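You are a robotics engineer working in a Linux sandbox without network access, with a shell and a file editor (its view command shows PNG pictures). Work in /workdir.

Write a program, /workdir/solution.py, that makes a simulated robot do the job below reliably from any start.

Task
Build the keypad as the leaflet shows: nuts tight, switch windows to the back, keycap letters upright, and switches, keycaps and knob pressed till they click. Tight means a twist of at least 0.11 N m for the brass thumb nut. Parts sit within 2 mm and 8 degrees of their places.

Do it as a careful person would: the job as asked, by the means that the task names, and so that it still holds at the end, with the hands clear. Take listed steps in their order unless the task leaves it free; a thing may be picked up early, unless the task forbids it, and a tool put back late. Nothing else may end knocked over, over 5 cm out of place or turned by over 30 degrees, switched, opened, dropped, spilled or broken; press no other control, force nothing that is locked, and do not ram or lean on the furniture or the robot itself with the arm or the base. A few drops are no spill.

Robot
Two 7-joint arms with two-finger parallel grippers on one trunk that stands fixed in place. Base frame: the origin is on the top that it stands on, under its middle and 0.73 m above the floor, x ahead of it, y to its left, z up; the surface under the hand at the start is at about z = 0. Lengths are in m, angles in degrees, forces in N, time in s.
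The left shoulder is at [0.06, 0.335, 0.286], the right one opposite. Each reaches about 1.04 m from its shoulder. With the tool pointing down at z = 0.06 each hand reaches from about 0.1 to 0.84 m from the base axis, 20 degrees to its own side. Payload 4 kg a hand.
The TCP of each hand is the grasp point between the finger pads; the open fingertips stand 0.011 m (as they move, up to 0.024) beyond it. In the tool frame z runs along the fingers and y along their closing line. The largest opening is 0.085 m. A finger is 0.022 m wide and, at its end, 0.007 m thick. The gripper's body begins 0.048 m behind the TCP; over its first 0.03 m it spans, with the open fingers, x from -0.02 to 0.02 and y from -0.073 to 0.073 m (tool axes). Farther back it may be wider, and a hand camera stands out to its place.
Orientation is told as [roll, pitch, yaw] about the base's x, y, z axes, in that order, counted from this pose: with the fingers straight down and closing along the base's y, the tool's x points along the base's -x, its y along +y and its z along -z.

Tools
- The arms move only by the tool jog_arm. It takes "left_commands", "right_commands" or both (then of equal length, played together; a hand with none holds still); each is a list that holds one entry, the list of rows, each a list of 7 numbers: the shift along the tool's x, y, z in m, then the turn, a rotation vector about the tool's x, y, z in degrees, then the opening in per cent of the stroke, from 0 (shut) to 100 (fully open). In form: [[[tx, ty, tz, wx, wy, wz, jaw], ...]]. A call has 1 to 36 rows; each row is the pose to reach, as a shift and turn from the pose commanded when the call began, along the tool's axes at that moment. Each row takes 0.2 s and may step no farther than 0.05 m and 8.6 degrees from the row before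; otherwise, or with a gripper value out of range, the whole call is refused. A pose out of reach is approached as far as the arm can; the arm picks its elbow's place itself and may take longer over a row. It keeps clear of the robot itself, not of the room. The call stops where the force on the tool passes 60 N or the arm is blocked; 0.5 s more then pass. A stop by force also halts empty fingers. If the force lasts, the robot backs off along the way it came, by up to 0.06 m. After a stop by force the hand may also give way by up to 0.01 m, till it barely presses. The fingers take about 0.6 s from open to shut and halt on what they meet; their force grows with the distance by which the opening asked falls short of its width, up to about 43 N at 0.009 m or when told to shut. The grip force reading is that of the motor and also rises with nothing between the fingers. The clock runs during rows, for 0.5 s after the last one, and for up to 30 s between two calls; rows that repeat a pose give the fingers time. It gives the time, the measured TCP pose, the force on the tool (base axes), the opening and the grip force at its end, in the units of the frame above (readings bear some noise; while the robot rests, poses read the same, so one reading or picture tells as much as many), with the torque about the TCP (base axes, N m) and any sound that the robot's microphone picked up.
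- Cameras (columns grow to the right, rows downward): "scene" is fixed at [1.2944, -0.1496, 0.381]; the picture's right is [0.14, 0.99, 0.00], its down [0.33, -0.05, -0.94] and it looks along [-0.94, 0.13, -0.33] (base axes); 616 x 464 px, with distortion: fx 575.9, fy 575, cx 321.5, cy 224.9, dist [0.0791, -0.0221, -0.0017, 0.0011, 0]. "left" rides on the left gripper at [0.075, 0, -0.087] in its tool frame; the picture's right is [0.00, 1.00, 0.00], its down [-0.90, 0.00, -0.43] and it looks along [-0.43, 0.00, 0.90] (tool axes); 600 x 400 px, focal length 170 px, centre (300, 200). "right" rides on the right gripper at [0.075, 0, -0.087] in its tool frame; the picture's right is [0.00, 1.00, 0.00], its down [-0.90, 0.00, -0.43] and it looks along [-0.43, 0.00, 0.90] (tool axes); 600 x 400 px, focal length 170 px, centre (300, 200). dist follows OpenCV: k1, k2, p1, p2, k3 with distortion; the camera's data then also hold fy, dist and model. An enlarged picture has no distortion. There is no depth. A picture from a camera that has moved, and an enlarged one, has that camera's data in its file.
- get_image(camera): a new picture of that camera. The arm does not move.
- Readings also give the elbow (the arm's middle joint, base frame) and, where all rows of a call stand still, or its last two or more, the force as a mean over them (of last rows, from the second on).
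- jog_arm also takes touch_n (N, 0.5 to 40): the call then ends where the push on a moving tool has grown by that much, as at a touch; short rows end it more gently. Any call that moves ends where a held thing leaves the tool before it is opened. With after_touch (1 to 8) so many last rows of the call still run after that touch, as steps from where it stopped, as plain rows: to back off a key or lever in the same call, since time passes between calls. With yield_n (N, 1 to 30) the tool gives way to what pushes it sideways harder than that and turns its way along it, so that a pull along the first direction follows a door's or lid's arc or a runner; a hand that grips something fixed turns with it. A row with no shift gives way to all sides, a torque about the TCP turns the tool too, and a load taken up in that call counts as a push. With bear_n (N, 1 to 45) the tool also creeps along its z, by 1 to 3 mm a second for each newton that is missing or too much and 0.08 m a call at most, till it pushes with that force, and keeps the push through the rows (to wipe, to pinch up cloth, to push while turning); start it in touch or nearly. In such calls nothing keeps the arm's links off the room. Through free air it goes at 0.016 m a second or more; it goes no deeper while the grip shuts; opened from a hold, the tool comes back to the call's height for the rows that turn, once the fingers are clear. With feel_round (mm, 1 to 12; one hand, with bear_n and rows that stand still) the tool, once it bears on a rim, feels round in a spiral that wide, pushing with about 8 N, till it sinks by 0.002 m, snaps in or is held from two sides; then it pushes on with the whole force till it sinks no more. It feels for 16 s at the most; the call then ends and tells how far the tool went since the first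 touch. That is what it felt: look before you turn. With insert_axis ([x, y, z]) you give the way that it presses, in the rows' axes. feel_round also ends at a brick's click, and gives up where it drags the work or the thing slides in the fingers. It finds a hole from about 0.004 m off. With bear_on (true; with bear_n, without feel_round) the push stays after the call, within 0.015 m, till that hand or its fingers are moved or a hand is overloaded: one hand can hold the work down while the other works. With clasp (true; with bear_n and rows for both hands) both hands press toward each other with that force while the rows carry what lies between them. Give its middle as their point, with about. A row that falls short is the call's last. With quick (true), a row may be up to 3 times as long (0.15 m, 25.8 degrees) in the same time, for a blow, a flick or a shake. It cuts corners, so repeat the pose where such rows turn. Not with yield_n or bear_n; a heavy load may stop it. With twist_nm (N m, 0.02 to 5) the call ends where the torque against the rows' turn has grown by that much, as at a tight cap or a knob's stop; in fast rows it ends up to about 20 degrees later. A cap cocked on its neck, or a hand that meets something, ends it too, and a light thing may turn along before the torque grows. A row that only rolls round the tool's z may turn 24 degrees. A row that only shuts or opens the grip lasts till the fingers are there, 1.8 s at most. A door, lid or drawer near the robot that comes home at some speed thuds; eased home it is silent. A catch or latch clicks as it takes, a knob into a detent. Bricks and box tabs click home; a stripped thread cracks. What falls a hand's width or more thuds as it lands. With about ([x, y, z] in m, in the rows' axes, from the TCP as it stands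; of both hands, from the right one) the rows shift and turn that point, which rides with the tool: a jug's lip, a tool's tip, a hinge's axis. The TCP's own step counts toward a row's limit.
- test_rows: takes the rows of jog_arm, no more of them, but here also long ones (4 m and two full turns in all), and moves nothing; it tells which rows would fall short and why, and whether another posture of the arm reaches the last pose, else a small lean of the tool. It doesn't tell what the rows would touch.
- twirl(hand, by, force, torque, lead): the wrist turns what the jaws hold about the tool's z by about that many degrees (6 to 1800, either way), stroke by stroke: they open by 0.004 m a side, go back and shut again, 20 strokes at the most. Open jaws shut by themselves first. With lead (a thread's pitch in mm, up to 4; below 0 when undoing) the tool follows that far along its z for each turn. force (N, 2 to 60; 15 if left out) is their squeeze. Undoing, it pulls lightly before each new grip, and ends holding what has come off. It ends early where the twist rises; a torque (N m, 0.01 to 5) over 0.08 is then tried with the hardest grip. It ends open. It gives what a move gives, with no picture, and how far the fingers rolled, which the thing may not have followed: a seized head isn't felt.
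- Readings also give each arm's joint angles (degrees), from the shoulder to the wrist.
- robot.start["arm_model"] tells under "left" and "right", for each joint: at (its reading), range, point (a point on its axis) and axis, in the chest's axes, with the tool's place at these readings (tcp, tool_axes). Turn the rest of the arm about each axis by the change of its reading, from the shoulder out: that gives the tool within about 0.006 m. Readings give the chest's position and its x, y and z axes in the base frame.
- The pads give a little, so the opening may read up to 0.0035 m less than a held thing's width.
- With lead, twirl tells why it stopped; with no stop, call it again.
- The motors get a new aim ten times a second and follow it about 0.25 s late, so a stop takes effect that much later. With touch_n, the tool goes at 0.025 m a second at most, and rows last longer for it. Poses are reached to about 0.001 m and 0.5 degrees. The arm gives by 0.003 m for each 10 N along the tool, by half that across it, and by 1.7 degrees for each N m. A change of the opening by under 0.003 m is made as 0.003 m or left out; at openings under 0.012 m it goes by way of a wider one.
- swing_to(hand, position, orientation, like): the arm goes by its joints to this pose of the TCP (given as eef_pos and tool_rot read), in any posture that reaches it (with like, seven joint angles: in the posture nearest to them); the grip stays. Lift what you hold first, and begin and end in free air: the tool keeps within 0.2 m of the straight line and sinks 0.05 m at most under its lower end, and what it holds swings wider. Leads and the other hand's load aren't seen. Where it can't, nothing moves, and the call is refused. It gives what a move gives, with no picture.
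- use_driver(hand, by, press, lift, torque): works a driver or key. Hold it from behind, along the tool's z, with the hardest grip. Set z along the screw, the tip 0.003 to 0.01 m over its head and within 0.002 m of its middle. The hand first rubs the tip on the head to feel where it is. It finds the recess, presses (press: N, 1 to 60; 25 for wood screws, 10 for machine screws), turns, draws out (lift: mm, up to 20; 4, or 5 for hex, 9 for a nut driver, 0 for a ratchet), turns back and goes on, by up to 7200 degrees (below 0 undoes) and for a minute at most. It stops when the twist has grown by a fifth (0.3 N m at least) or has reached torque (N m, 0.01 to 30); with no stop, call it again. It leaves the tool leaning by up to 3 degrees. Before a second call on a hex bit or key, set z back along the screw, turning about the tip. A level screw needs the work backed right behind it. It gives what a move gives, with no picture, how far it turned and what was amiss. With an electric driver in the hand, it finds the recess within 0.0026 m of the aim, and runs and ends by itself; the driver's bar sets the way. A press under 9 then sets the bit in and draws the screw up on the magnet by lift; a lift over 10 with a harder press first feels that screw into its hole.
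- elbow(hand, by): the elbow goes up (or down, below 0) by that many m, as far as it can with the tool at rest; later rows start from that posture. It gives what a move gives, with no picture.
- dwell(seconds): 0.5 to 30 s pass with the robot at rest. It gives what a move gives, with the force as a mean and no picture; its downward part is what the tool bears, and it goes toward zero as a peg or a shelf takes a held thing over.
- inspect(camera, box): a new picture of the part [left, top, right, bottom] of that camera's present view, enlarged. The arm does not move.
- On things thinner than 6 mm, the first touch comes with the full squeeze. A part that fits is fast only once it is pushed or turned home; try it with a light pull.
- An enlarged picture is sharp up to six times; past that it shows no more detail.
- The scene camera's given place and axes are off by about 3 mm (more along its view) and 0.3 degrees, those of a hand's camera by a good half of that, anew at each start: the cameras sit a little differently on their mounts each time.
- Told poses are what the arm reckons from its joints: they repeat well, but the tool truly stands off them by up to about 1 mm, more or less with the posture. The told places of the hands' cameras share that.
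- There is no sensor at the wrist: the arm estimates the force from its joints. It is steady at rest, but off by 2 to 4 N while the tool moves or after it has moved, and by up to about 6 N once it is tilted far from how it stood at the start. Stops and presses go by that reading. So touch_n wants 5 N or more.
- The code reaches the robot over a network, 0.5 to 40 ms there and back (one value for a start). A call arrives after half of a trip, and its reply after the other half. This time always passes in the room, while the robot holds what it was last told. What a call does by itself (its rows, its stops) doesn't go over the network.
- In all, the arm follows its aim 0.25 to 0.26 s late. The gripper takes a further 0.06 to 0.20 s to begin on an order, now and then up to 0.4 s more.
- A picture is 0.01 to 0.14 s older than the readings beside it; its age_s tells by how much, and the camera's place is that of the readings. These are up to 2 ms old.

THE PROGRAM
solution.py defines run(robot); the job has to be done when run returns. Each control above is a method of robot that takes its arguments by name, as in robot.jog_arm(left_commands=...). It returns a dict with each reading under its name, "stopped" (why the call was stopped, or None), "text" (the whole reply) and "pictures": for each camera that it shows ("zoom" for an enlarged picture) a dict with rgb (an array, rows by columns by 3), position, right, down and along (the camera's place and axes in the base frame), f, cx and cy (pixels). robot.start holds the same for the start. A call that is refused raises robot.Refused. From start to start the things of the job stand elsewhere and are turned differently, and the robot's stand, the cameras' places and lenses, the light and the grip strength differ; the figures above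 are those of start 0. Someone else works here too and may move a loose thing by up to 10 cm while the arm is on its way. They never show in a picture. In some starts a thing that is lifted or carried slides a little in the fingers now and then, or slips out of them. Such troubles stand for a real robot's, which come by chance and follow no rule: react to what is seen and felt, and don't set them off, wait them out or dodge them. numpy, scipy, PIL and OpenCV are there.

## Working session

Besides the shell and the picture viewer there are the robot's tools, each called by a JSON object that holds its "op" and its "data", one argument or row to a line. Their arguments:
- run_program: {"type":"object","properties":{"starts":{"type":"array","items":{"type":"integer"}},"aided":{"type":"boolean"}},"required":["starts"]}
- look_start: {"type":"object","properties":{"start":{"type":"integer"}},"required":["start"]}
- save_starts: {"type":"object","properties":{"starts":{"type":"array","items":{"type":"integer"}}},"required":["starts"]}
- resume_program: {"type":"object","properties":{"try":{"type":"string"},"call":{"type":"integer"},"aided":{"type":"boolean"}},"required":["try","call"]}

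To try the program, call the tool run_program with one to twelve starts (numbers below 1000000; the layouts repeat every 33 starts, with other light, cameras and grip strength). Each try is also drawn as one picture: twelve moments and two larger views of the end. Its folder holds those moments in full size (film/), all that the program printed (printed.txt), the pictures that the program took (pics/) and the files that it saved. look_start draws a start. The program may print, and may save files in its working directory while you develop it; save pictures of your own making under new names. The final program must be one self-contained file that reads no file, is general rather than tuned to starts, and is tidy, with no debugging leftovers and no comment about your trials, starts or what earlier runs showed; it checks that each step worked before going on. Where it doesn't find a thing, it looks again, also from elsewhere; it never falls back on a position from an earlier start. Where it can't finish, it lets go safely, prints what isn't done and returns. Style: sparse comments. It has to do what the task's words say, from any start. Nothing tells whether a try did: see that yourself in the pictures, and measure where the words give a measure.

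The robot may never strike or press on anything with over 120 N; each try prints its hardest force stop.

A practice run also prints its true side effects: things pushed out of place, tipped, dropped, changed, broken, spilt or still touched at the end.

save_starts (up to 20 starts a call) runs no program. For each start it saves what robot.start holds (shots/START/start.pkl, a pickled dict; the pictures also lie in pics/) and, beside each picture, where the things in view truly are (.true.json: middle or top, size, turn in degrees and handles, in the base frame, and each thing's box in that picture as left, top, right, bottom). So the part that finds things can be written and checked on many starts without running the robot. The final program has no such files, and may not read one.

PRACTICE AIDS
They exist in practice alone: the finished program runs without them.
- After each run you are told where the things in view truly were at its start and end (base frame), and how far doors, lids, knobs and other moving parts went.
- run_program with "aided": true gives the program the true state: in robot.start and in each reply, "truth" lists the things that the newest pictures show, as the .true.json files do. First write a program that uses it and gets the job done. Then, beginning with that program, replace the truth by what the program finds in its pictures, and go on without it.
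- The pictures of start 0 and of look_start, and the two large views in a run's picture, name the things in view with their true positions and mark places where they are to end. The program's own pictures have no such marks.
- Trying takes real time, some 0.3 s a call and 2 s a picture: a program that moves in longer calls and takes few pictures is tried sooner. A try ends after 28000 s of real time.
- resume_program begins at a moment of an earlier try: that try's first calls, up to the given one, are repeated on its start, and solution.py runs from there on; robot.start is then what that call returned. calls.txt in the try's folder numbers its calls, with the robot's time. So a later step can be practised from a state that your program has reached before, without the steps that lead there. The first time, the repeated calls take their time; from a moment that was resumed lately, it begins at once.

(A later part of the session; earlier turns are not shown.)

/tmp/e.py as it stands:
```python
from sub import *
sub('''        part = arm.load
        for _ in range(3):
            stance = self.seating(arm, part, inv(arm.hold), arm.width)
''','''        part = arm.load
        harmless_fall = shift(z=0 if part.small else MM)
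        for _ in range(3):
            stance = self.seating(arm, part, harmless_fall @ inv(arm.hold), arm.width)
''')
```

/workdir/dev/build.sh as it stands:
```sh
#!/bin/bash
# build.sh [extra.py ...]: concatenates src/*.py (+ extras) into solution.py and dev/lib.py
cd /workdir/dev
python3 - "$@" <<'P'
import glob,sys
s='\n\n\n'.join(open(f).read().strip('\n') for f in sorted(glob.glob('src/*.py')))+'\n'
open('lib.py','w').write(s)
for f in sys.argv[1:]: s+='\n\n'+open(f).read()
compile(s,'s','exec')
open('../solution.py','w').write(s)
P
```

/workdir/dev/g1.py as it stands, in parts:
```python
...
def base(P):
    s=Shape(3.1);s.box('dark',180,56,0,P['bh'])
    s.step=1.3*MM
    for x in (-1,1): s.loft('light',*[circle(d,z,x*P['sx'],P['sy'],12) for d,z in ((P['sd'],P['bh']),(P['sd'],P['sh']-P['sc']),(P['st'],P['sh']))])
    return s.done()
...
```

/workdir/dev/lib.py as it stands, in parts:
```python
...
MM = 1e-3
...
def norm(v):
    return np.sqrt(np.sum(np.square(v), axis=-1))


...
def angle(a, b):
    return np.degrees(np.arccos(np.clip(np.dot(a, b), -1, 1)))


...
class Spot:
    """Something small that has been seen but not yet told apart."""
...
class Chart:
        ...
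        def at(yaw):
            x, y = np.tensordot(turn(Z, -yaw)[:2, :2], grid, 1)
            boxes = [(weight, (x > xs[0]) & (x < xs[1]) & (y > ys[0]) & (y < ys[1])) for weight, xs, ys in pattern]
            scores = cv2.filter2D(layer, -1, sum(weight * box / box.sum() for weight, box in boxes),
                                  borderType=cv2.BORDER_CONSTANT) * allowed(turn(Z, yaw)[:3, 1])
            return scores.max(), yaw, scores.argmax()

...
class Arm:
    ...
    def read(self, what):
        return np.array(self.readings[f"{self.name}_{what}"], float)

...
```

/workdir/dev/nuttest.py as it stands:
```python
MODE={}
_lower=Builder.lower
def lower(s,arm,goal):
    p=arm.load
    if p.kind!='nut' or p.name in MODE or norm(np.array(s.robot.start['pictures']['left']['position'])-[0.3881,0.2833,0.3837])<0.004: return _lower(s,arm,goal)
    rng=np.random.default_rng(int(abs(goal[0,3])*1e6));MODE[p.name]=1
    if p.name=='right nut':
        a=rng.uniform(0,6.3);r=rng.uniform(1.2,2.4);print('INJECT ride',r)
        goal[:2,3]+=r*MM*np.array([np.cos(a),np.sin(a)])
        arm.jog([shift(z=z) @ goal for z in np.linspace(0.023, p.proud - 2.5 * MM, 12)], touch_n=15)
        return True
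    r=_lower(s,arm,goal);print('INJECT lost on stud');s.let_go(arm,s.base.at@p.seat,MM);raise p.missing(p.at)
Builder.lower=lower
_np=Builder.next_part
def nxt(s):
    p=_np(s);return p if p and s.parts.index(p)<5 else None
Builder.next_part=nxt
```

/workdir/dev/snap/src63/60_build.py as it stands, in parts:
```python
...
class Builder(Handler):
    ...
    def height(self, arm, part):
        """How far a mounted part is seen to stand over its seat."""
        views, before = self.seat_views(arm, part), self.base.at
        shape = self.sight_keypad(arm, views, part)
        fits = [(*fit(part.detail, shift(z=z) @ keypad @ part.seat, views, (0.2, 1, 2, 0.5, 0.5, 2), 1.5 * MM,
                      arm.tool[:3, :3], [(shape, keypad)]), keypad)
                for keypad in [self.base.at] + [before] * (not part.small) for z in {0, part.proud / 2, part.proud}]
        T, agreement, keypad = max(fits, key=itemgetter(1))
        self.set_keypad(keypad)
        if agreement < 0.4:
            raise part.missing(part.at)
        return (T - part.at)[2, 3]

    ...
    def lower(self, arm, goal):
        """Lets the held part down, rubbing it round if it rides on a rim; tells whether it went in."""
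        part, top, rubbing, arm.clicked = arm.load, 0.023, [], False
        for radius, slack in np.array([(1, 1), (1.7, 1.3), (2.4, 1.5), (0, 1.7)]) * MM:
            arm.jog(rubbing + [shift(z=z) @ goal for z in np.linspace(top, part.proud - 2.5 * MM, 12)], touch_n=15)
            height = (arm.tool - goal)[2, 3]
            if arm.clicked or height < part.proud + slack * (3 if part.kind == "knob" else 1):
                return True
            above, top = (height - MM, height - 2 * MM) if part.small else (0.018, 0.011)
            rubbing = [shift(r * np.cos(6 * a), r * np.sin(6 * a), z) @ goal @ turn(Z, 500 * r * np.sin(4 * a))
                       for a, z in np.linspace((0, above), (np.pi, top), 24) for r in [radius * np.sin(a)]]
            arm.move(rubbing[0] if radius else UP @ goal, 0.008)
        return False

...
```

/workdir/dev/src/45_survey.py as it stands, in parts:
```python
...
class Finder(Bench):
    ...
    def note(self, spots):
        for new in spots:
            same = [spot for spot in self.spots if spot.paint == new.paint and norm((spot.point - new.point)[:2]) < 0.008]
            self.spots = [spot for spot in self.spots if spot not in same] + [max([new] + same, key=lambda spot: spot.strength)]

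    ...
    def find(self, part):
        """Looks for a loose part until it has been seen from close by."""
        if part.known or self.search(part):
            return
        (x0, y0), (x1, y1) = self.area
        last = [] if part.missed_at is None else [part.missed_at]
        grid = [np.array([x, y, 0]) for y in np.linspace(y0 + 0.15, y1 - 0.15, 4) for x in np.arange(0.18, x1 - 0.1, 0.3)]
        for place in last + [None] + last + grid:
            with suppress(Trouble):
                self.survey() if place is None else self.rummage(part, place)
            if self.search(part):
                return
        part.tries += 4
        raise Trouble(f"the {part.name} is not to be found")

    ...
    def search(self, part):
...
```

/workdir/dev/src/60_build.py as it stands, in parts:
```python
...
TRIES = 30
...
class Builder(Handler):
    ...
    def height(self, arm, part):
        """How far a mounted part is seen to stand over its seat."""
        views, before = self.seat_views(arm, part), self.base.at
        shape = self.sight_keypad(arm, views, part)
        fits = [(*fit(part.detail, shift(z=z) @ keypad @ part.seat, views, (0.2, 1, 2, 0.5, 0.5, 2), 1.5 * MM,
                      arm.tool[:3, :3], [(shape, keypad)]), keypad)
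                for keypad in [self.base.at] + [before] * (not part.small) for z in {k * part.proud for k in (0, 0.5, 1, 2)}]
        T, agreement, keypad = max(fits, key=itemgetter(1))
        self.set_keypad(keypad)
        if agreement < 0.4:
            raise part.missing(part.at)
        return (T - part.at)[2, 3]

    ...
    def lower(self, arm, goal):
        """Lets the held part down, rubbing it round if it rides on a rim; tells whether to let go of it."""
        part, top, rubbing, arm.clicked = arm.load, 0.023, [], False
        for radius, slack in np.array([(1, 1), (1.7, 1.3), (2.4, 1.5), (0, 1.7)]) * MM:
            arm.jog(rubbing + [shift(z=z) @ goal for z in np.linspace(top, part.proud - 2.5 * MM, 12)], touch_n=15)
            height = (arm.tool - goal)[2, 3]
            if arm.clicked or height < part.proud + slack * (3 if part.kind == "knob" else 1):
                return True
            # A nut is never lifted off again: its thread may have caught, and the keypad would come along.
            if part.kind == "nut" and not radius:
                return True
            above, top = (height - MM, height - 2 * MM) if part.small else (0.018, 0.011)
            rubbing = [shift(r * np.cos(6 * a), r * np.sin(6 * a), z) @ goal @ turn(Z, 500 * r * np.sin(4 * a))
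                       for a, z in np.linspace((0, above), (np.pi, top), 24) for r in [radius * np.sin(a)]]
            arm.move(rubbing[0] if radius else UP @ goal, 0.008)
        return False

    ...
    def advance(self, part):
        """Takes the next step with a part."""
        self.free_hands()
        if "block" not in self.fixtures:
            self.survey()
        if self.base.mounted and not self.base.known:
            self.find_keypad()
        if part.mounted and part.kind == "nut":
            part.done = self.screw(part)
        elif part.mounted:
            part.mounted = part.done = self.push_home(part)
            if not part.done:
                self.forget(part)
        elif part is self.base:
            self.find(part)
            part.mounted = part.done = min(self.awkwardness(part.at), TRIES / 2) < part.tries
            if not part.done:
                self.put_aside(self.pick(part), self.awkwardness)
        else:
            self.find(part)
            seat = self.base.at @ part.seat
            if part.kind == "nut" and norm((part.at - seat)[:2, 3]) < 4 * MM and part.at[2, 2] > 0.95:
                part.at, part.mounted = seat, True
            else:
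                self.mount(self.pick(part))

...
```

View /workdir/dev/m.png

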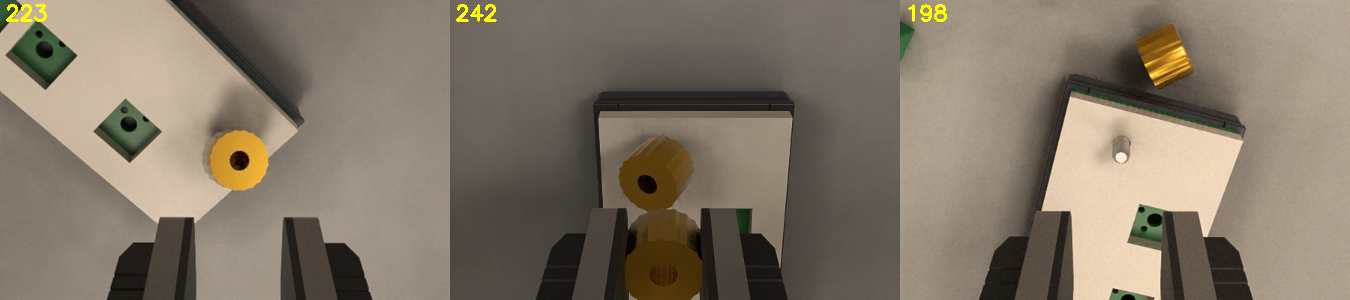

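```bash
cd /workdir/dev; python3 - <<'E'
def sub(f,a,b):
    s=open(f).read();assert s.count(a)==1,a
    open(f,'w').write(s.replace(a,b))
f='src/60_build.py'
sub(f,'''            # A nut is never lifted off again: its thread may have caught, and the keypad would come along.
            if part.kind == "nut" and not radius:
                return True
''','')
sub(f,'''tells whether to let go of it."""''','''tells whether it went in."""''')
sub(f,'''for z in {k * part.proud for k in (0, 0.5, 1, 2)}]''','''for z in {0, part.proud / 2, part.proud}]''')
sub(f,'''            if arm.clicked or height < part.proud + slack * (3 if part.kind == "knob" else 1):''',
'''            if arm.clicked or height < part.proud + slack * {"nut": 2, "knob": 3}.get(part.kind, 1):''')
sub(f,'''            seat = self.base.at @ part.seat
            if part.kind == "nut" and norm((part.at - seat)[:2, 3]) < 4 * MM and part.at[2, 2] > 0.95:
''','''            seat = self.base.at @ part.seat
            on_stud = part.kind == "nut" and norm((part.at - seat)[:2, 3]) < 4 * MM and angle(part.at[:3, 2], Z) < 10
            # Its thread may have caught, and then the keypad would come along if it were picked up.
            if on_stud and part.tries < TRIES / 3:
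''')
f='src/45_survey.py'
sub(f,'''        if part.known or self.search(part):
            return
        (x0, y0), (x1, y1) = self.area
        last = [] if part.missed_at is None else [part.missed_at]
''','''        last = [] if part.missed_at is None else [part.missed_at]
        # A lost nut may have landed on the stud, so the other one won't do till that has been looked at.
        self.note(Spot(place, part.hue, 9) for place in last if part.kind == "nut" and not part.known)
        if part.known or self.search(part):
            return
        (x0, y0), (x1, y1) = self.area
''')
E
grep -n "class Spot" -A8 src/*.py | cut -d- -f3-; sed -i 's/rng.uniform(1.2,2.4)/rng.uniform(1.9,2.6)/' nuttest.py; bash build.sh rec.py dbg.py case.py nuttest.py e.py
```

```text
src/25_chart.py:18:class Spot:
    """Something small that has been seen but not yet told apart."""

    def __init__(self, point, paint, strength):
        self.point, self.paint, self.strength = point, paint, strength


class Chart:
    """Pictures laid onto the table, so that only what lies low agrees between them."""
```

{"op": "run_program", "data": {
  "starts": [305,41,74,297,300,333,304,308]
}}

```text
start 305: the program ran to its end; ended at 703 s after 503 calls; force stops 0; side effects: none; picture: runs/065_start305/film.png
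truly, at the start (base frame, m): keypad base middle [0.682, 0.178, 0.016], turned -36.0 degrees; keypad circuit board middle [0.694, 0.025, 0.01], turned 173.0 degrees; switch plate middle [0.9, -0.002, 0.019], turned -167.0 degrees; brass thumb nut middle [0.753, -0.038, 0.006], turned 166.0 degrees; brass thumb nut middle [0.532, -0.037, 0.006], turned 21.0 degrees; yellow key switch middle [0.175, -0.038, 0.009], turned -155.0 degrees; red key switch middle [0.516, 0.081, 0.009], turned -40.0 degrees; green key switch middle [0.355, -0.099, 0.009], turned -108.0 degrees; blue key switch middle [0.525, 0.117, 0.009], turned -72.0 degrees; purple key switch middle [0.495, 0.17, 0.009], turned 1.0 degrees; yellow keycap middle [0.563, 0.017, 0.005], turned 21.0 degrees; red keycap middle [0.286, -0.119, 0.005], turned 16.0 degrees; green keycap middle [0.66, -0.087, 0.005], turned -173.0 degrees; blue keycap middle [0.196, 0.066, 0.005], turned 154.0 degrees; purple keycap middle [0.435, 0.087, 0.005], turned 62.0 degrees; volume knob middle [0.611, -0.096, 0.008], turned -22.0 degrees
truly, at the end (base frame, m): keypad base middle [0.349, 0.157, 0.016], turned 16.0 degrees; keypad circuit board middle [0.349, 0.156, 0.024], turned 16.0 degrees; switch plate middle [0.349, 0.157, 0.018], turned 17.0 degrees; brass thumb nut middle [0.272, 0.142, 0.027], turned -119.0 degrees; brass thumb nut middle [0.421, 0.186, 0.027], turned 45.0 degrees; yellow key switch middle [0.175, -0.038, 0.009], turned -155.0 degrees; red key switch middle [0.516, 0.081, 0.009], turned -40.0 degrees; green key switch middle [0.355, -0.099, 0.009], turned -108.0 degrees; blue key switch middle [0.525, 0.117, 0.009], turned -72.0 degrees; purple key switch middle [0.495, 0.17, 0.009],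 turned 1.0 degrees; yellow keycap middle [0.563, 0.017, 0.005], turned 21.0 degrees; red keycap middle [0.286, -0.119, 0.005], turned 16.0 degrees; green keycap middle [0.66, -0.087, 0.005], turned -173.0 degrees; blue keycap middle [0.196, 0.066, 0.005], turned 154.0 degrees; purple keycap middle [0.435, 0.087, 0.005], turned 62.0 degrees; volume knob middle [0.611, -0.096, 0.008], turned -22.0 degrees
NOT DONE ['green switch', 'yellow switch']

start 41: the program ran to its end; ended at 602 s after 405 calls; force stops 0; side effects: none; picture: runs/065_start41/film.png
truly, at the start (base frame, m): keypad base middle [0.682, 0.178, 0.016], turned -36.0 degrees; keypad circuit board middle [0.694, 0.025, 0.01], turned 173.0 degrees; switch plate middle [0.9, -0.002, 0.019], turned -167.0 degrees; brass thumb nut middle [0.753, -0.038, 0.006], turned 166.0 degrees; brass thumb nut middle [0.532, -0.037, 0.006], turned 21.0 degrees; yellow key switch middle [0.175, -0.038, 0.009], turned -155.0 degrees; red key switch middle [0.516, 0.081, 0.009], turned -40.0 degrees; green key switch middle [0.355, -0.099, 0.009], turned -108.0 degrees; blue key switch middle [0.525, 0.117, 0.009], turned -72.0 degrees; purple key switch middle [0.495, 0.17, 0.009], turned 1.0 degrees; yellow keycap middle [0.563, 0.017, 0.005], turned 21.0 degrees; red keycap middle [0.286, -0.119, 0.005], turned 16.0 degrees; green keycap middle [0.66, -0.087, 0.005], turned -173.0 degrees; blue keycap middle [0.196, 0.066, 0.005], turned 154.0 degrees; purple keycap middle [0.435, 0.087, 0.005], turned 62.0 degrees; volume knob middle [0.611, -0.096, 0.008], turned -22.0 degrees
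truly, at the end (base frame, m): keypad base middle [0.385, 0.188, 0.016], turned -132.0 degrees; keypad circuit board middle [0.385, 0.188, 0.024], turned -132.0 degrees; switch plate middle [0.385, 0.188, 0.018], turned -132.0 degrees; brass thumb nut middle [0.444, 0.24, 0.027], turned -162.0 degrees; brass thumb nut middle [0.338, 0.125, 0.027], turned 87.0 degrees; yellow key switch middle [0.175, -0.038, 0.009], turned -155.0 degrees; red key switch middle [0.516, 0.081, 0.009], turned -40.0 degrees; green key switch middle [0.355, -0.099, 0.009], turned -108.0 degrees; blue key switch middle [0.525, 0.117, 0.009], turned -72.0 degrees; purple key switch middle [0.495, 0.17, 0.009], turned 1.0 degrees; yellow keycap middle [0.563, 0.017, 0.005], turned 21.0 degrees; red keycap middle [0.286, -0.119, 0.005], turned 16.0 degrees; green keycap middle [0.66, -0.087, 0.005], turned -173.0 degrees; blue keycap middle [0.196, 0.066, 0.005], turned 154.0 degrees; purple keycap middle [0.435, 0.087, 0.005], turned 62.0 degrees; volume knob middle [0.611, -0.096, 0.008], turned -22.0 degrees
NOT DONE ['green switch', 'yellow switch']

start 74: the program ran to its end; ended at 606 s after 416 calls; force stops 0; side effects: none; picture: runs/065_start74/film.png
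truly, at the start (base frame, m): keypad base middle [0.682, 0.178, 0.016], turned -36.0 degrees; keypad circuit board middle [0.694, 0.025, 0.01], turned 173.0 degrees; switch plate middle [0.9, -0.002, 0.019], turned -167.0 degrees; brass thumb nut middle [0.753, -0.038, 0.006], turned 166.0 degrees; brass thumb nut middle [0.532, -0.037, 0.006], turned 21.0 degrees; yellow key switch middle [0.175, -0.038, 0.009], turned -155.0 degrees; red key switch middle [0.516, 0.081, 0.009], turned -40.0 degrees; green key switch middle [0.355, -0.099, 0.009], turned -108.0 degrees; blue key switch middle [0.525, 0.117, 0.009], turned -72.0 degrees; purple key switch middle [0.495, 0.17, 0.009], turned 1.0 degrees; yellow keycap middle [0.563, 0.017, 0.005], turned 21.0 degrees; red keycap middle [0.286, -0.119, 0.005], turned 16.0 degrees; green keycap middle [0.66, -0.087, 0.005], turned -173.0 degrees; blue keycap middle [0.196, 0.066, 0.005], turned 154.0 degrees; purple keycap middle [0.435, 0.087, 0.005], turned 62.0 degrees; volume knob middle [0.611, -0.096, 0.008], turned -22.0 degrees
truly, at the end (base frame, m): keypad base middle [0.333, 0.146, 0.016], turned 13.0 degrees; keypad circuit board middle [0.333, 0.146, 0.024], turned 13.0 degrees; switch plate middle [0.333, 0.146, 0.018], turned 13.0 degrees; brass thumb nut middle [0.255, 0.136, 0.027], turned -129.0 degrees; brass thumb nut middle [0.407, 0.171, 0.027], turned 42.0 degrees; yellow key switch middle [0.175, -0.038, 0.009], turned -155.0 degrees; red key switch middle [0.516, 0.081, 0.009], turned -40.0 degrees; green key switch middle [0.355, -0.099, 0.009], turned -108.0 degrees; blue key switch middle [0.525, 0.117, 0.009], turned -72.0 degrees; purple key switch middle [0.495, 0.17, 0.009],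 turned 1.0 degrees; yellow keycap middle [0.563, 0.017, 0.005], turned 21.0 degrees; red keycap middle [0.286, -0.119, 0.005], turned 16.0 degrees; green keycap middle [0.66, -0.087, 0.005], turned -173.0 degrees; blue keycap middle [0.196, 0.066, 0.005], turned 154.0 degrees; purple keycap middle [0.435, 0.087, 0.005], turned 62.0 degrees; volume knob middle [0.611, -0.096, 0.008], turned -22.0 degrees
NOT DONE ['green switch', 'yellow switch']

start 297: the program ran to its end; ended at 682 s after 427 calls; force stops 0; side effects: none; picture: runs/065_start297/film.png
truly, at the start (base frame, m): keypad base middle [0.442, -0.014, 0.016], turned -15.0 degrees; keypad circuit board middle [0.089, -0.128, 0.018], turned 26.0 degrees; switch plate middle [0.204, 0.035, 0.019], turned 11.0 degrees; brass thumb nut middle [0.184, -0.185, 0.006], turned -55.0 degrees; brass thumb nut middle [0.353, -0.112, 0.006], turned -85.0 degrees; yellow key switch middle [0.489, 0.158, 0.009], turned 149.0 degrees; red key switch middle [0.661, -0.059, 0.009], turned 17.0 degrees; green key switch middle [0.541, 0.06, 0.009], turned -88.0 degrees; blue key switch middle [0.801, -0.065, 0.008], turned -170.0 degrees; purple key switch middle [0.403, 0.07, 0.009], turned 30.0 degrees; yellow keycap middle [0.69, 0.19, 0.005], turned -149.0 degrees; red keycap middle [0.78, -0.132, 0.005], turned -103.0 degrees; green keycap middle [0.605, 0.105, 0.005], turned 150.0 degrees; blue keycap middle [0.595, -0.187, 0.005], turned -89.0 degrees; purple keycap middle [0.513, -0.174, 0.005], turned -171.0 degrees; volume knob middle [0.414, -0.116, 0.008], turned -126.0 degrees
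truly, at the end (base frame, m): keypad base middle [0.442, -0.017, 0.016], turned -21.0 degrees; keypad circuit board middle [0.442, -0.017, 0.024], turned -21.0 degrees; switch plate middle [0.442, -0.017, 0.018], turned -21.0 degrees; brass thumb nut middle [0.518, -0.038, 0.027], turned 24.0 degrees; brass thumb nut middle [0.372, 0.018, 0.027], turned -105.0 degrees; yellow key switch middle [0.489, 0.158, 0.009], turned 149.0 degrees; red key switch middle [0.661, -0.059, 0.009], turned 17.0 degrees; green key switch middle [0.541, 0.06, 0.009], turned -88.0 degrees; blue key switch middle [0.801, -0.065, 0.008], turned -170.0 degrees; purple key switch middle [0.403, 0.07, 0.009], turned 30.0 degrees; yellow keycap middle [0.69, 0.19, 0.005], turned -149.0 degrees; red keycap middle [0.78, -0.132, 0.005], turned -103.0 degrees; green keycap middle [0.605, 0.105, 0.005], turned 150.0 degrees; blue keycap middle [0.595, -0.187, 0.005], turned -89.0 degrees; purple keycap middle [0.513, -0.174, 0.005], turned -171.0 degrees; volume knob middle [0.414, -0.116, 0.008], turned -126.0 degrees
NOT DONE ['green switch', 'yellow switch']

start 300: the program ran to its end; ended at 733 s after 485 calls; force stops 0; side effects: none; picture: runs/065_start300/film.png
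truly, at the start (base frame, m): keypad base middle [0.098, 0.133, 0.016], turned -105.0 degrees; keypad circuit board middle [0.252, 0.178, 0.022], turned -69.0 degrees; switch plate middle [0.361, 0.245, 0.019], turned -73.0 degrees; brass thumb nut middle [0.311, 0.411, 0.006], turned -110.0 degrees; brass thumb nut middle [0.343, 0.113, 0.006], turned -43.0 degrees; yellow key switch middle [0.418, -0.384, 0.009], turned 125.0 degrees; red key switch middle [0.397, -0.275, 0.009], turned -41.0 degrees; green key switch middle [0.371, -0.042, 0.009], turned 2.0 degrees; blue key switch middle [0.246, -0.401, 0.009], turned 92.0 degrees; purple key switch middle [0.461, 0.063, 0.009], turned -169.0 degrees; yellow keycap middle [0.161, -0.077, 0.005], turned -175.0 degrees; red keycap middle [0.365, -0.08, 0.005], turned 161.0 degrees; green keycap middle [0.182, -0.188, 0.005], turned -50.0 degrees; blue keycap middle [0.383, 0.088, 0.005], turned -53.0 degrees; purple keycap middle [0.316, -0.057, 0.005], turned -71.0 degrees; keypad leaflet middle [0.606, 0.042, 0.133], turned -94.0 degrees
truly, at the end (base frame, m): keypad base middle [0.259, 0.028, 0.016], turned 175.0 degrees; keypad circuit board middle [0.259, 0.027, 0.024], turned 175.0 degrees; switch plate middle [0.259, 0.028, 0.018], turned 175.0 degrees; brass thumb nut middle [0.336, 0.013, 0.027], turned 110.0 degrees; brass thumb nut middle [0.18, 0.027, 0.027], turned -140.0 degrees; yellow key switch middle [0.418, -0.384, 0.009], turned 125.0 degrees; red key switch middle [0.397, -0.275, 0.009], turned -41.0 degrees; green key switch middle [0.371, -0.042, 0.009], turned 2.0 degrees; blue key switch middle [0.246, -0.401, 0.009], turned 92.0 degrees; purple key switch middle [0.461, 0.063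, 0.009], turned -169.0 degrees; yellow keycap middle [0.161, -0.077, 0.005], turned -175.0 degrees; red keycap middle [0.365, -0.08, 0.005], turned 161.0 degrees; green keycap middle [0.182, -0.188, 0.005], turned -50.0 degrees; blue keycap middle [0.383, 0.088, 0.005], turned -53.0 degrees; purple keycap middle [0.316, -0.057, 0.005], turned -71.0 degrees; volume knob middle [0.108, 0.268, 0.008], turned 82.0 degrees
NOT DONE ['green switch', 'yellow switch']

start 333: the program ran to its end; ended at 569 s after 384 calls; force stops 0; side effects: none; picture: runs/065_start333/film.png
truly, at the start (base frame, m): keypad base middle [0.098, 0.133, 0.016], turned -105.0 degrees; keypad circuit board middle [0.252, 0.178, 0.022], turned -69.0 degrees; switch plate middle [0.361, 0.245, 0.019], turned -73.0 degrees; brass thumb nut middle [0.312, 0.411, 0.006], turned -110.0 degrees; brass thumb nut middle [0.343, 0.113, 0.006], turned -43.0 degrees; yellow key switch middle [0.418, -0.384, 0.009], turned 125.0 degrees; red key switch middle [0.397, -0.275, 0.009], turned -41.0 degrees; green key switch middle [0.371, -0.042, 0.009], turned 2.0 degrees; blue key switch middle [0.246, -0.401, 0.009], turned 92.0 degrees; purple key switch middle [0.461, 0.063, 0.009], turned -169.0 degrees; yellow keycap middle [0.161, -0.077, 0.005], turned -175.0 degrees; red keycap middle [0.365, -0.081, 0.005], turned 161.0 degrees; green keycap middle [0.182, -0.188, 0.005], turned -50.0 degrees; blue keycap middle [0.383, 0.088, 0.005], turned -53.0 degrees; purple keycap middle [0.316, -0.057, 0.005], turned -71.0 degrees; volume knob middle [0.109, 0.268, 0.008], turned 82.0 degrees
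truly, at the end (base frame, m): keypad base middle [0.257, 0.027, 0.016], turned 176.0 degrees; keypad circuit board middle [0.257, 0.027, 0.024], turned 176.0 degrees; switch plate middle [0.257, 0.027, 0.018], turned 176.0 degrees; brass thumb nut middle [0.334, 0.014, 0.027], turned -159.0 degrees; brass thumb nut middle [0.179, 0.025, 0.027], turned -86.0 degrees; yellow key switch middle [0.418, -0.384, 0.009], turned 125.0 degrees; red key switch middle [0.397, -0.275, 0.009], turned -41.0 degrees; green key switch middle [0.371, -0.042, 0.009], turned 2.0 degrees; blue key switch middle [0.246, -0.401, 0.009], turned 92.0 degrees; purple key switch middle [0.461, 0.063, 0.009], turned -169.0 degrees; yellow keycap middle [0.161, -0.077, 0.005], turned -175.0 degrees; red keycap middle [0.365, -0.081, 0.005], turned 161.0 degrees; green keycap middle [0.182, -0.188, 0.005], turned -50.0 degrees; blue keycap middle [0.383, 0.088, 0.005], turned -53.0 degrees; purple keycap middle [0.317, -0.061, 0.005], turned -70.0 degrees; volume knob middle [0.109, 0.268, 0.008], turned 82.0 degrees
NOT DONE ['green switch', 'yellow switch']

start 304: the program ran to its end; ended at 470 s after 321 calls; force stops 0; side effects: none; picture: runs/065_start304/film.png
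truly, at the start (base frame, m): keypad base middle [0.492, -0.061, 0.016], turned 4.0 degrees; keypad circuit board middle [0.234, -0.148, 0.01], turned -21.0 degrees; switch plate middle [0.211, 0.033, 0.019], turned 26.0 degrees; brass thumb nut middle [0.333, -0.052, 0.006], turned 109.0 degrees; brass thumb nut middle [0.465, 0.002, 0.006], turned -146.0 degrees; yellow key switch middle [0.817, 0.132, 0.009], turned 92.0 degrees; red key switch middle [0.653, 0.14, 0.009], turned 153.0 degrees; blue key switch middle [0.403, 0.132, 0.009], turned -83.0 degrees; purple key switch middle [0.524, 0.049, 0.009], turned 115.0 degrees; yellow keycap middle [0.459, 0.088, 0.005], turned 97.0 degrees; red keycap middle [0.658, -0.174, 0.005], turned -162.0 degrees; green keycap middle [0.569, 0.033, 0.005], turned 79.0 degrees; blue keycap middle [0.639, 0.072, 0.019], turned -49.0 degrees; purple keycap middle [0.687, 0.058, 0.019], turned 49.0 degrees; volume knob middle [0.488, -0.238, 0.008], turned 158.0 degrees; keypad leaflet middle [0.438, 0.295, 0.133], turned -5.0 degrees
truly, at the end (base frame, m): keypad base middle [0.495, -0.063, 0.016], turned -3.0 degrees; keypad circuit board middle [0.495, -0.063, 0.024], turned -3.0 degrees; switch plate middle [0.496, -0.062, 0.018], turned -3.0 degrees; brass thumb nut middle [0.418, -0.05, 0.027], turned 98.0 degrees; brass thumb nut middle [0.574, -0.059, 0.027], turned -177.0 degrees; yellow key switch middle [0.817, 0.132, 0.009], turned 92.0 degrees; red key switch middle [0.653, 0.14, 0.009], turned 153.0 degrees; green key switch middle [0.876, -0.071, 0.009], turned -168.0 degrees; blue key switch middle [0.403, 0.132, 0.009], turned -83.0 degrees; purple key switch middle [0.524, 0.049, 0.009], turned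 115.0 degrees; yellow keycap middle [0.459, 0.088, 0.005], turned 97.0 degrees; red keycap middle [0.658, -0.174, 0.005], turned -162.0 degrees; green keycap middle [0.569, 0.033, 0.005], turned 79.0 degrees; blue keycap middle [0.639, 0.072, 0.019], turned -49.0 degrees; purple keycap middle [0.687, 0.058, 0.019], turned 49.0 degrees; volume knob middle [0.488, -0.238, 0.008], turned 158.0 degrees
NOT DONE ['green switch', 'yellow switch']

start 308: the program ran to its end; ended at 545 s after 359 calls; force stops 0; side effects: none; picture: runs/065_start308/film.png
truly, at the start (base frame, m): keypad base middle [0.479, -0.104, 0.016], turned -82.0 degrees; keypad circuit board middle [0.223, -0.159, 0.01], turned -54.0 degrees; switch plate middle [0.27, 0.107, 0.019], turned -9.0 degrees; brass thumb nut middle [0.456, 0.098, 0.006], turned 70.0 degrees; yellow key switch middle [0.701, 0.069, 0.009], turned 141.0 degrees; red key switch middle [0.822, -0.067, 0.009], turned 103.0 degrees; green key switch middle [0.823, 0.068, 0.009], turned 20.0 degrees; blue key switch middle [0.469, 0.143, 0.009], turned 177.0 degrees; purple key switch middle [0.699, -0.132, 0.009], turned 84.0 degrees; yellow keycap middle [0.566, -0.03, 0.005], turned 41.0 degrees; red keycap middle [0.604, -0.107, 0.005], turned 38.0 degrees; green keycap middle [0.485, 0.03, 0.005], turned -51.0 degrees; blue keycap middle [0.769, 0.137, 0.005], turned -69.0 degrees; purple keycap middle [0.648, -0.153, 0.005], turned -14.0 degrees; volume knob middle [0.396, -0.03, 0.008], turned 74.0 degrees; keypad leaflet middle [0.523, 0.276, 0.133], turned 1.0 degrees
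truly, at the end (base frame, m): keypad base middle [0.474, -0.091, 0.016], turned -87.0 degrees; keypad circuit board middle [0.474, -0.091, 0.024], turned -87.0 degrees; switch plate middle [0.473, -0.091, 0.018], turned -87.0 degrees; brass thumb nut middle [0.477, -0.013, 0.027], turned -136.0 degrees; brass thumb nut middle [0.486, -0.169, 0.027], turned 37.0 degrees; yellow key switch middle [0.701, 0.069, 0.009], turned 141.0 degrees; red key switch middle [0.822, -0.067, 0.009], turned 103.0 degrees; green key switch middle [0.823, 0.068, 0.009], turned 20.0 degrees; blue key switch middle [0.469, 0.143, 0.009], turned 177.0 degrees; purple key switch middle [0.699, -0.132, 0.009], turned 84.0 degrees; yellow keycap middle [0.566, -0.03, 0.005], turned 41.0 degrees; red keycap middle [0.604, -0.107, 0.005], turned 38.0 degrees; green keycap middle [0.485, 0.03, 0.005], turned -51.0 degrees; blue keycap middle [0.769, 0.137, 0.005], turned -69.0 degrees; purple keycap middle [0.648, -0.153, 0.005], turned -14.0 degrees; volume knob middle [0.396, -0.03, 0.008], turned 74.0 degrees
NOT DONE ['green switch', 'yellow switch']
```

```bash
cd /workdir; for s in 305 41 74 297 300 333 304 308; do echo "== $s"; grep -E "INJECT|TROUBLE|(identify|plan) .* nut|jog err" runs/065_start$s/log.txt | awk '/INJECT|nut/{f=1} f' | sed 's/  */ /g; s/ t[0-9]*\/[0-9]*//; s/ F \[.*//; s/: the .* nut//' | cut -c1-62 | head -24 | tr '\n' '|'; echo; done
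```

```text
== 305
#257 identify right nut [532.3 -37. 0. ] y6 t0 |#257 plan right nut r c0.7 lean0 pitch0 tip[0. 0. 1.5] |#275 jog err [ 0.1 0.8 -2.9]|#419 identify left nut [753.3 -38.2 0. ] y3 t0 |#419 plan left nut r c1.5 lean10 pitch10 tip[-0.5 0. 4. ] |#437 jog err [ 0.8 0.2 -3.7]|
== 41
#203 identify right nut [532.2 -37.1 0. ] y5 t0 |#203 plan right nut r c0.7 lean0 pitch0 tip[0. 0. 1.5] |INJECT ride 2.160789976073997|#220 jog err [ 0.6 0.1 -8.1]|#226 TROUBLE right nut  is not where it should be|#229 identify right nut [343.6 113.2 27.6] y-1 t21 |#229 plan right nut r c1.1 lean21 pitch0 tip[0. 0. 1.5] |#233 plan right nut r c1.0 lean25 pitch0 tip[0. 0. 1.5] |#250 jog err [ 0.3 0. -3.9]|#323 identify left nut [753. -39.6 0. ] y1 t0 |#323 plan left nut r c1.5 lean10 pitch10 tip[-0.5 0. 4. ] |#342 jog err [ 0.4 0.1 -2.7]|INJECT lost on stud|#344 TROUBLE left nut  is not where it should be|#347 identify left nut [433.8 236.1 25. ] y7 t0 |
== 74
#202 identify right nut [532.3 -37.2 0. ] y6 t0 |#202 plan right nut r c0.7 lean0 pitch0 tip[0. 0. 1.5] |INJECT ride 2.075823599032469|#220 jog err [ 0.6 -0.6 -2.8]|#292 identify left nut [755.2 -40.3 2.2] y6 t14 |#292 plan left nut l c3.1 lean14 pitch0 tip[0. 0. 1.5] |#297 plan left nut r c1.5 lean10 pitch10 tip[-0.5 0. 4. ] |#302 plan left nut r c2.1 lean6 pitch20 tip[-1. 0. 4.2] |#321 identify left nut [530.2 -45.3 0. ] y-4 t0 |#321 plan left nut r c1.1 lean0 pitch0 tip[0. 0. 1.5] |#339 jog err [-0.1 0.2 -2.8]|INJECT lost on stud|#341 TROUBLE left nut  is not where it should be|#344 identify left nut [258.9 135.2 25. ] y12 t0 |
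== 297
#147 identify right nut [ 183.8 -185.2 0. ] y2 t0 |#147 plan right nut l c0.8 lean0 pitch0 tip[0. 0. 1.5] |INJECT ride 2.203506011487078|#164 jog err [ 0.3 -0.4 -8.3]|#178 TROUBLE right nut  is not where it should be|#183 identify right nut [530.3 -15.5 29.2] y137 t91 |#183 plan right nut l c4.9 lean61 pitch30 tip[-1.4 0. 4.5] |#204 identify right nut [304.7 44.3 12. ] y-5 t180 |#204 plan right nut r c26.8 lean50 pitch130 tip[5. 0. 3.4] |#223 identify right nut [315.2 46.3 8. ] y-81 t90 |#223 plan right nut r c6.3 lean10 pitch80 tip[-3.4 0. 8.9] |#243 identify right nut [340.7 103.4 -0. ] y5 t0 |#243 plan right nut l c0.8 lean0 pitch0 tip[0. 0. 1.5] |#260 jog err [ 0.3 -0.2 -6.8]|#262 jog err [ 0.4 -0. -2.1]|#328 identify left nut [ 353.1 -112.1 0. ] y6 t0 |#328 plan left nut l c0.7 lean0 pitch0 tip[0. 0. 1.5] |#345 jog err [ 0.4 0.3 -2.4]|INJECT lost on stud|#347 TROUBLE left nut  is not where it should be|#350 identify left nut [369.1 14.8 25. ] y-9 t0 |
== 300
#178 identify right nut [343. 113.5 0. ] y-4 t0 |#178 plan right nut r c0.7 lean0 pitch0 tip[0. 0. 1.5] |INJECT ride 2.5531447351943766|#195 jog err [ 0.7 -0.1 -7.4]|#201 TROUBLE right nut  is not where it should be|#204 identify right nut [195.5 10.4 29.6] y55 t88 |#204 plan right nut r c6.7 lean8 pitch80 tip[-3.4 0. 8.9] |#208 plan right nut r c5.6 lean21 pitch60 tip[-5.6 0. 10.7] |#231 identify right nut [439.9 -74.9 12. ] y-8 t180 |#231 plan right nut r c24.5 lean60 pitch120 tip[4.3 0. 2.6] |#251 identify right nut [312.6 121.4 8. ] y-102 t90 |#251 plan right nut r c5.9 lean30 pitch60 tip[-2.5 0. 8.4] |#270 identify right nut [306.4 118.9 0. ] y8 t0 |#270 plan right nut r c0.8 lean0 pitch0 tip[0. 0. 1.5] |#287 jog err [-0.1 0.1 -2.8]|#403 identify left nut [311.4 411.4 0. ] y-4 t0 |#403 plan left nut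 l c3.6 lean0 pitch0 tip[0. 0. 1.5] |#421 jog err [-0.2 0.5 -2.1]|INJECT lost on stud|#423 TROUBLE left nut  is not where it should be|#427 identify left nut [336.5 12.8 25. ] y-0 t0 |
== 333
#210 identify right nut [342.5 113.2 0. ] y-8 t0 |#210 plan right nut l c0.9 lean0 pitch0 tip[0. 0. 1.5] |INJECT ride 2.14443788887017|#227 jog err [-0. -0.3 -1.5]|#297 identify left nut [311.4 410.2 0. ] y-3 t0 |#297 plan left nut l c3.4 lean0 pitch0 tip[0. 0. 1.5] |#301 TROUBLE left nut  is not where it should be|#304 identify left nut [311.3 410.3 0. ] y-0 t0 |#304 plan left nut l c3.4 lean0 pitch0 tip[0. 0. 1.5] |#321 jog err [-0.1 0.2 -1.9]|INJECT lost on stud|#323 TROUBLE left nut  is not where it should be|#326 identify left nut [338. 13.8 25. ] y4 t0 |
== 304
#150 identify right nut [464.8 1.6 0. ] y-6 t0 |#150 plan right nut r c0.6 lean0 pitch0 tip[0. 0. 1.5] |INJECT ride 1.9525347261157313|#167 jog err [ 0.5 0.7 -2.1]|#234 identify left nut [333.7 -51.6 0. ] y3 t0 |#234 plan left nut l c0.6 lean0 pitch0 tip[0. 0. 1.5] |#251 jog err [ 0. 0.3 -2.6]|INJECT lost on stud|#253 TROUBLE left nut  is not where it should be|#256 identify left nut [415.9 -54.8 25. ] y-1 t0 |
== 308
#149 identify right nut [456.4 96.8 0. ] y-6 t0 |#149 plan right nut r c0.7 lean0 pitch0 tip[0. 0. 1.5] |INJECT ride 2.3899521261496783|#166 jog err [ 0.8 0.2 -2.3]|#239 identify left nut [136. 24. 0.] y1 t0 |#239 plan left nut r c1.2 lean0 pitch0 tip[0. 0. 1.5] |#244 TROUBLE left nut  is not where it should be|#257 identify left nut [136.1 24.1 0. ] y6 t0 |#257 plan left nut r c1.5 lean0 pitch0 tip[-2.5 0. 1.5] |#262 plan left nut r c0.8 lean0 pitch0 tip[0. 0. 1.5] |#279 jog err [-0.1 -0. -2.5]|INJECT lost on stud|#281 TROUBLE left nut  is not where it should be|#284 identify left nut [477.1 -23.3 25. ] y11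 t0 |
```

```bash
cd /workdir/dev; bash build.sh; cp ../solution.py snap/66.py; rm -rf snap/src66; cp -r src snap/src66; diff snap/63.py ../solution.py; tail -5 ../solution.py
```

```text
1433a1434,1436
>         last = [] if part.missed_at is None else [part.missed_at]
>         # A lost nut may have landed on the stud, so the other one won't do till that has been looked at.
>         self.note(Spot(place, part.hue, 9) for place in last if part.kind == "nut" and not part.known)
1437d1439
<         last = [] if part.missed_at is None else [part.missed_at]
1870c1872
<             if arm.clicked or height < part.proud + slack * (3 if part.kind == "knob" else 1):
---
>             if arm.clicked or height < part.proud + slack * {"nut": 2, "knob": 3}.get(part.kind, 1):
2024c2026,2032
<             self.mount(self.pick(part))
---
>             seat = self.base.at @ part.seat
>             on_stud = part.kind == "nut" and norm((part.at - seat)[:2, 3]) < 4 * MM and angle(part.at[:3, 2], Z) < 10
>             # Its thread may have caught, and then the keypad would come along if it were picked up.
>             if on_stud and part.tries < TRIES / 3:
>                 part.at, part.mounted = seat, True
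>             else:
>                 self.mount(self.pick(part))

def run(robot):
    builder = Builder(robot)
    builder.build()
    builder.finish()
```

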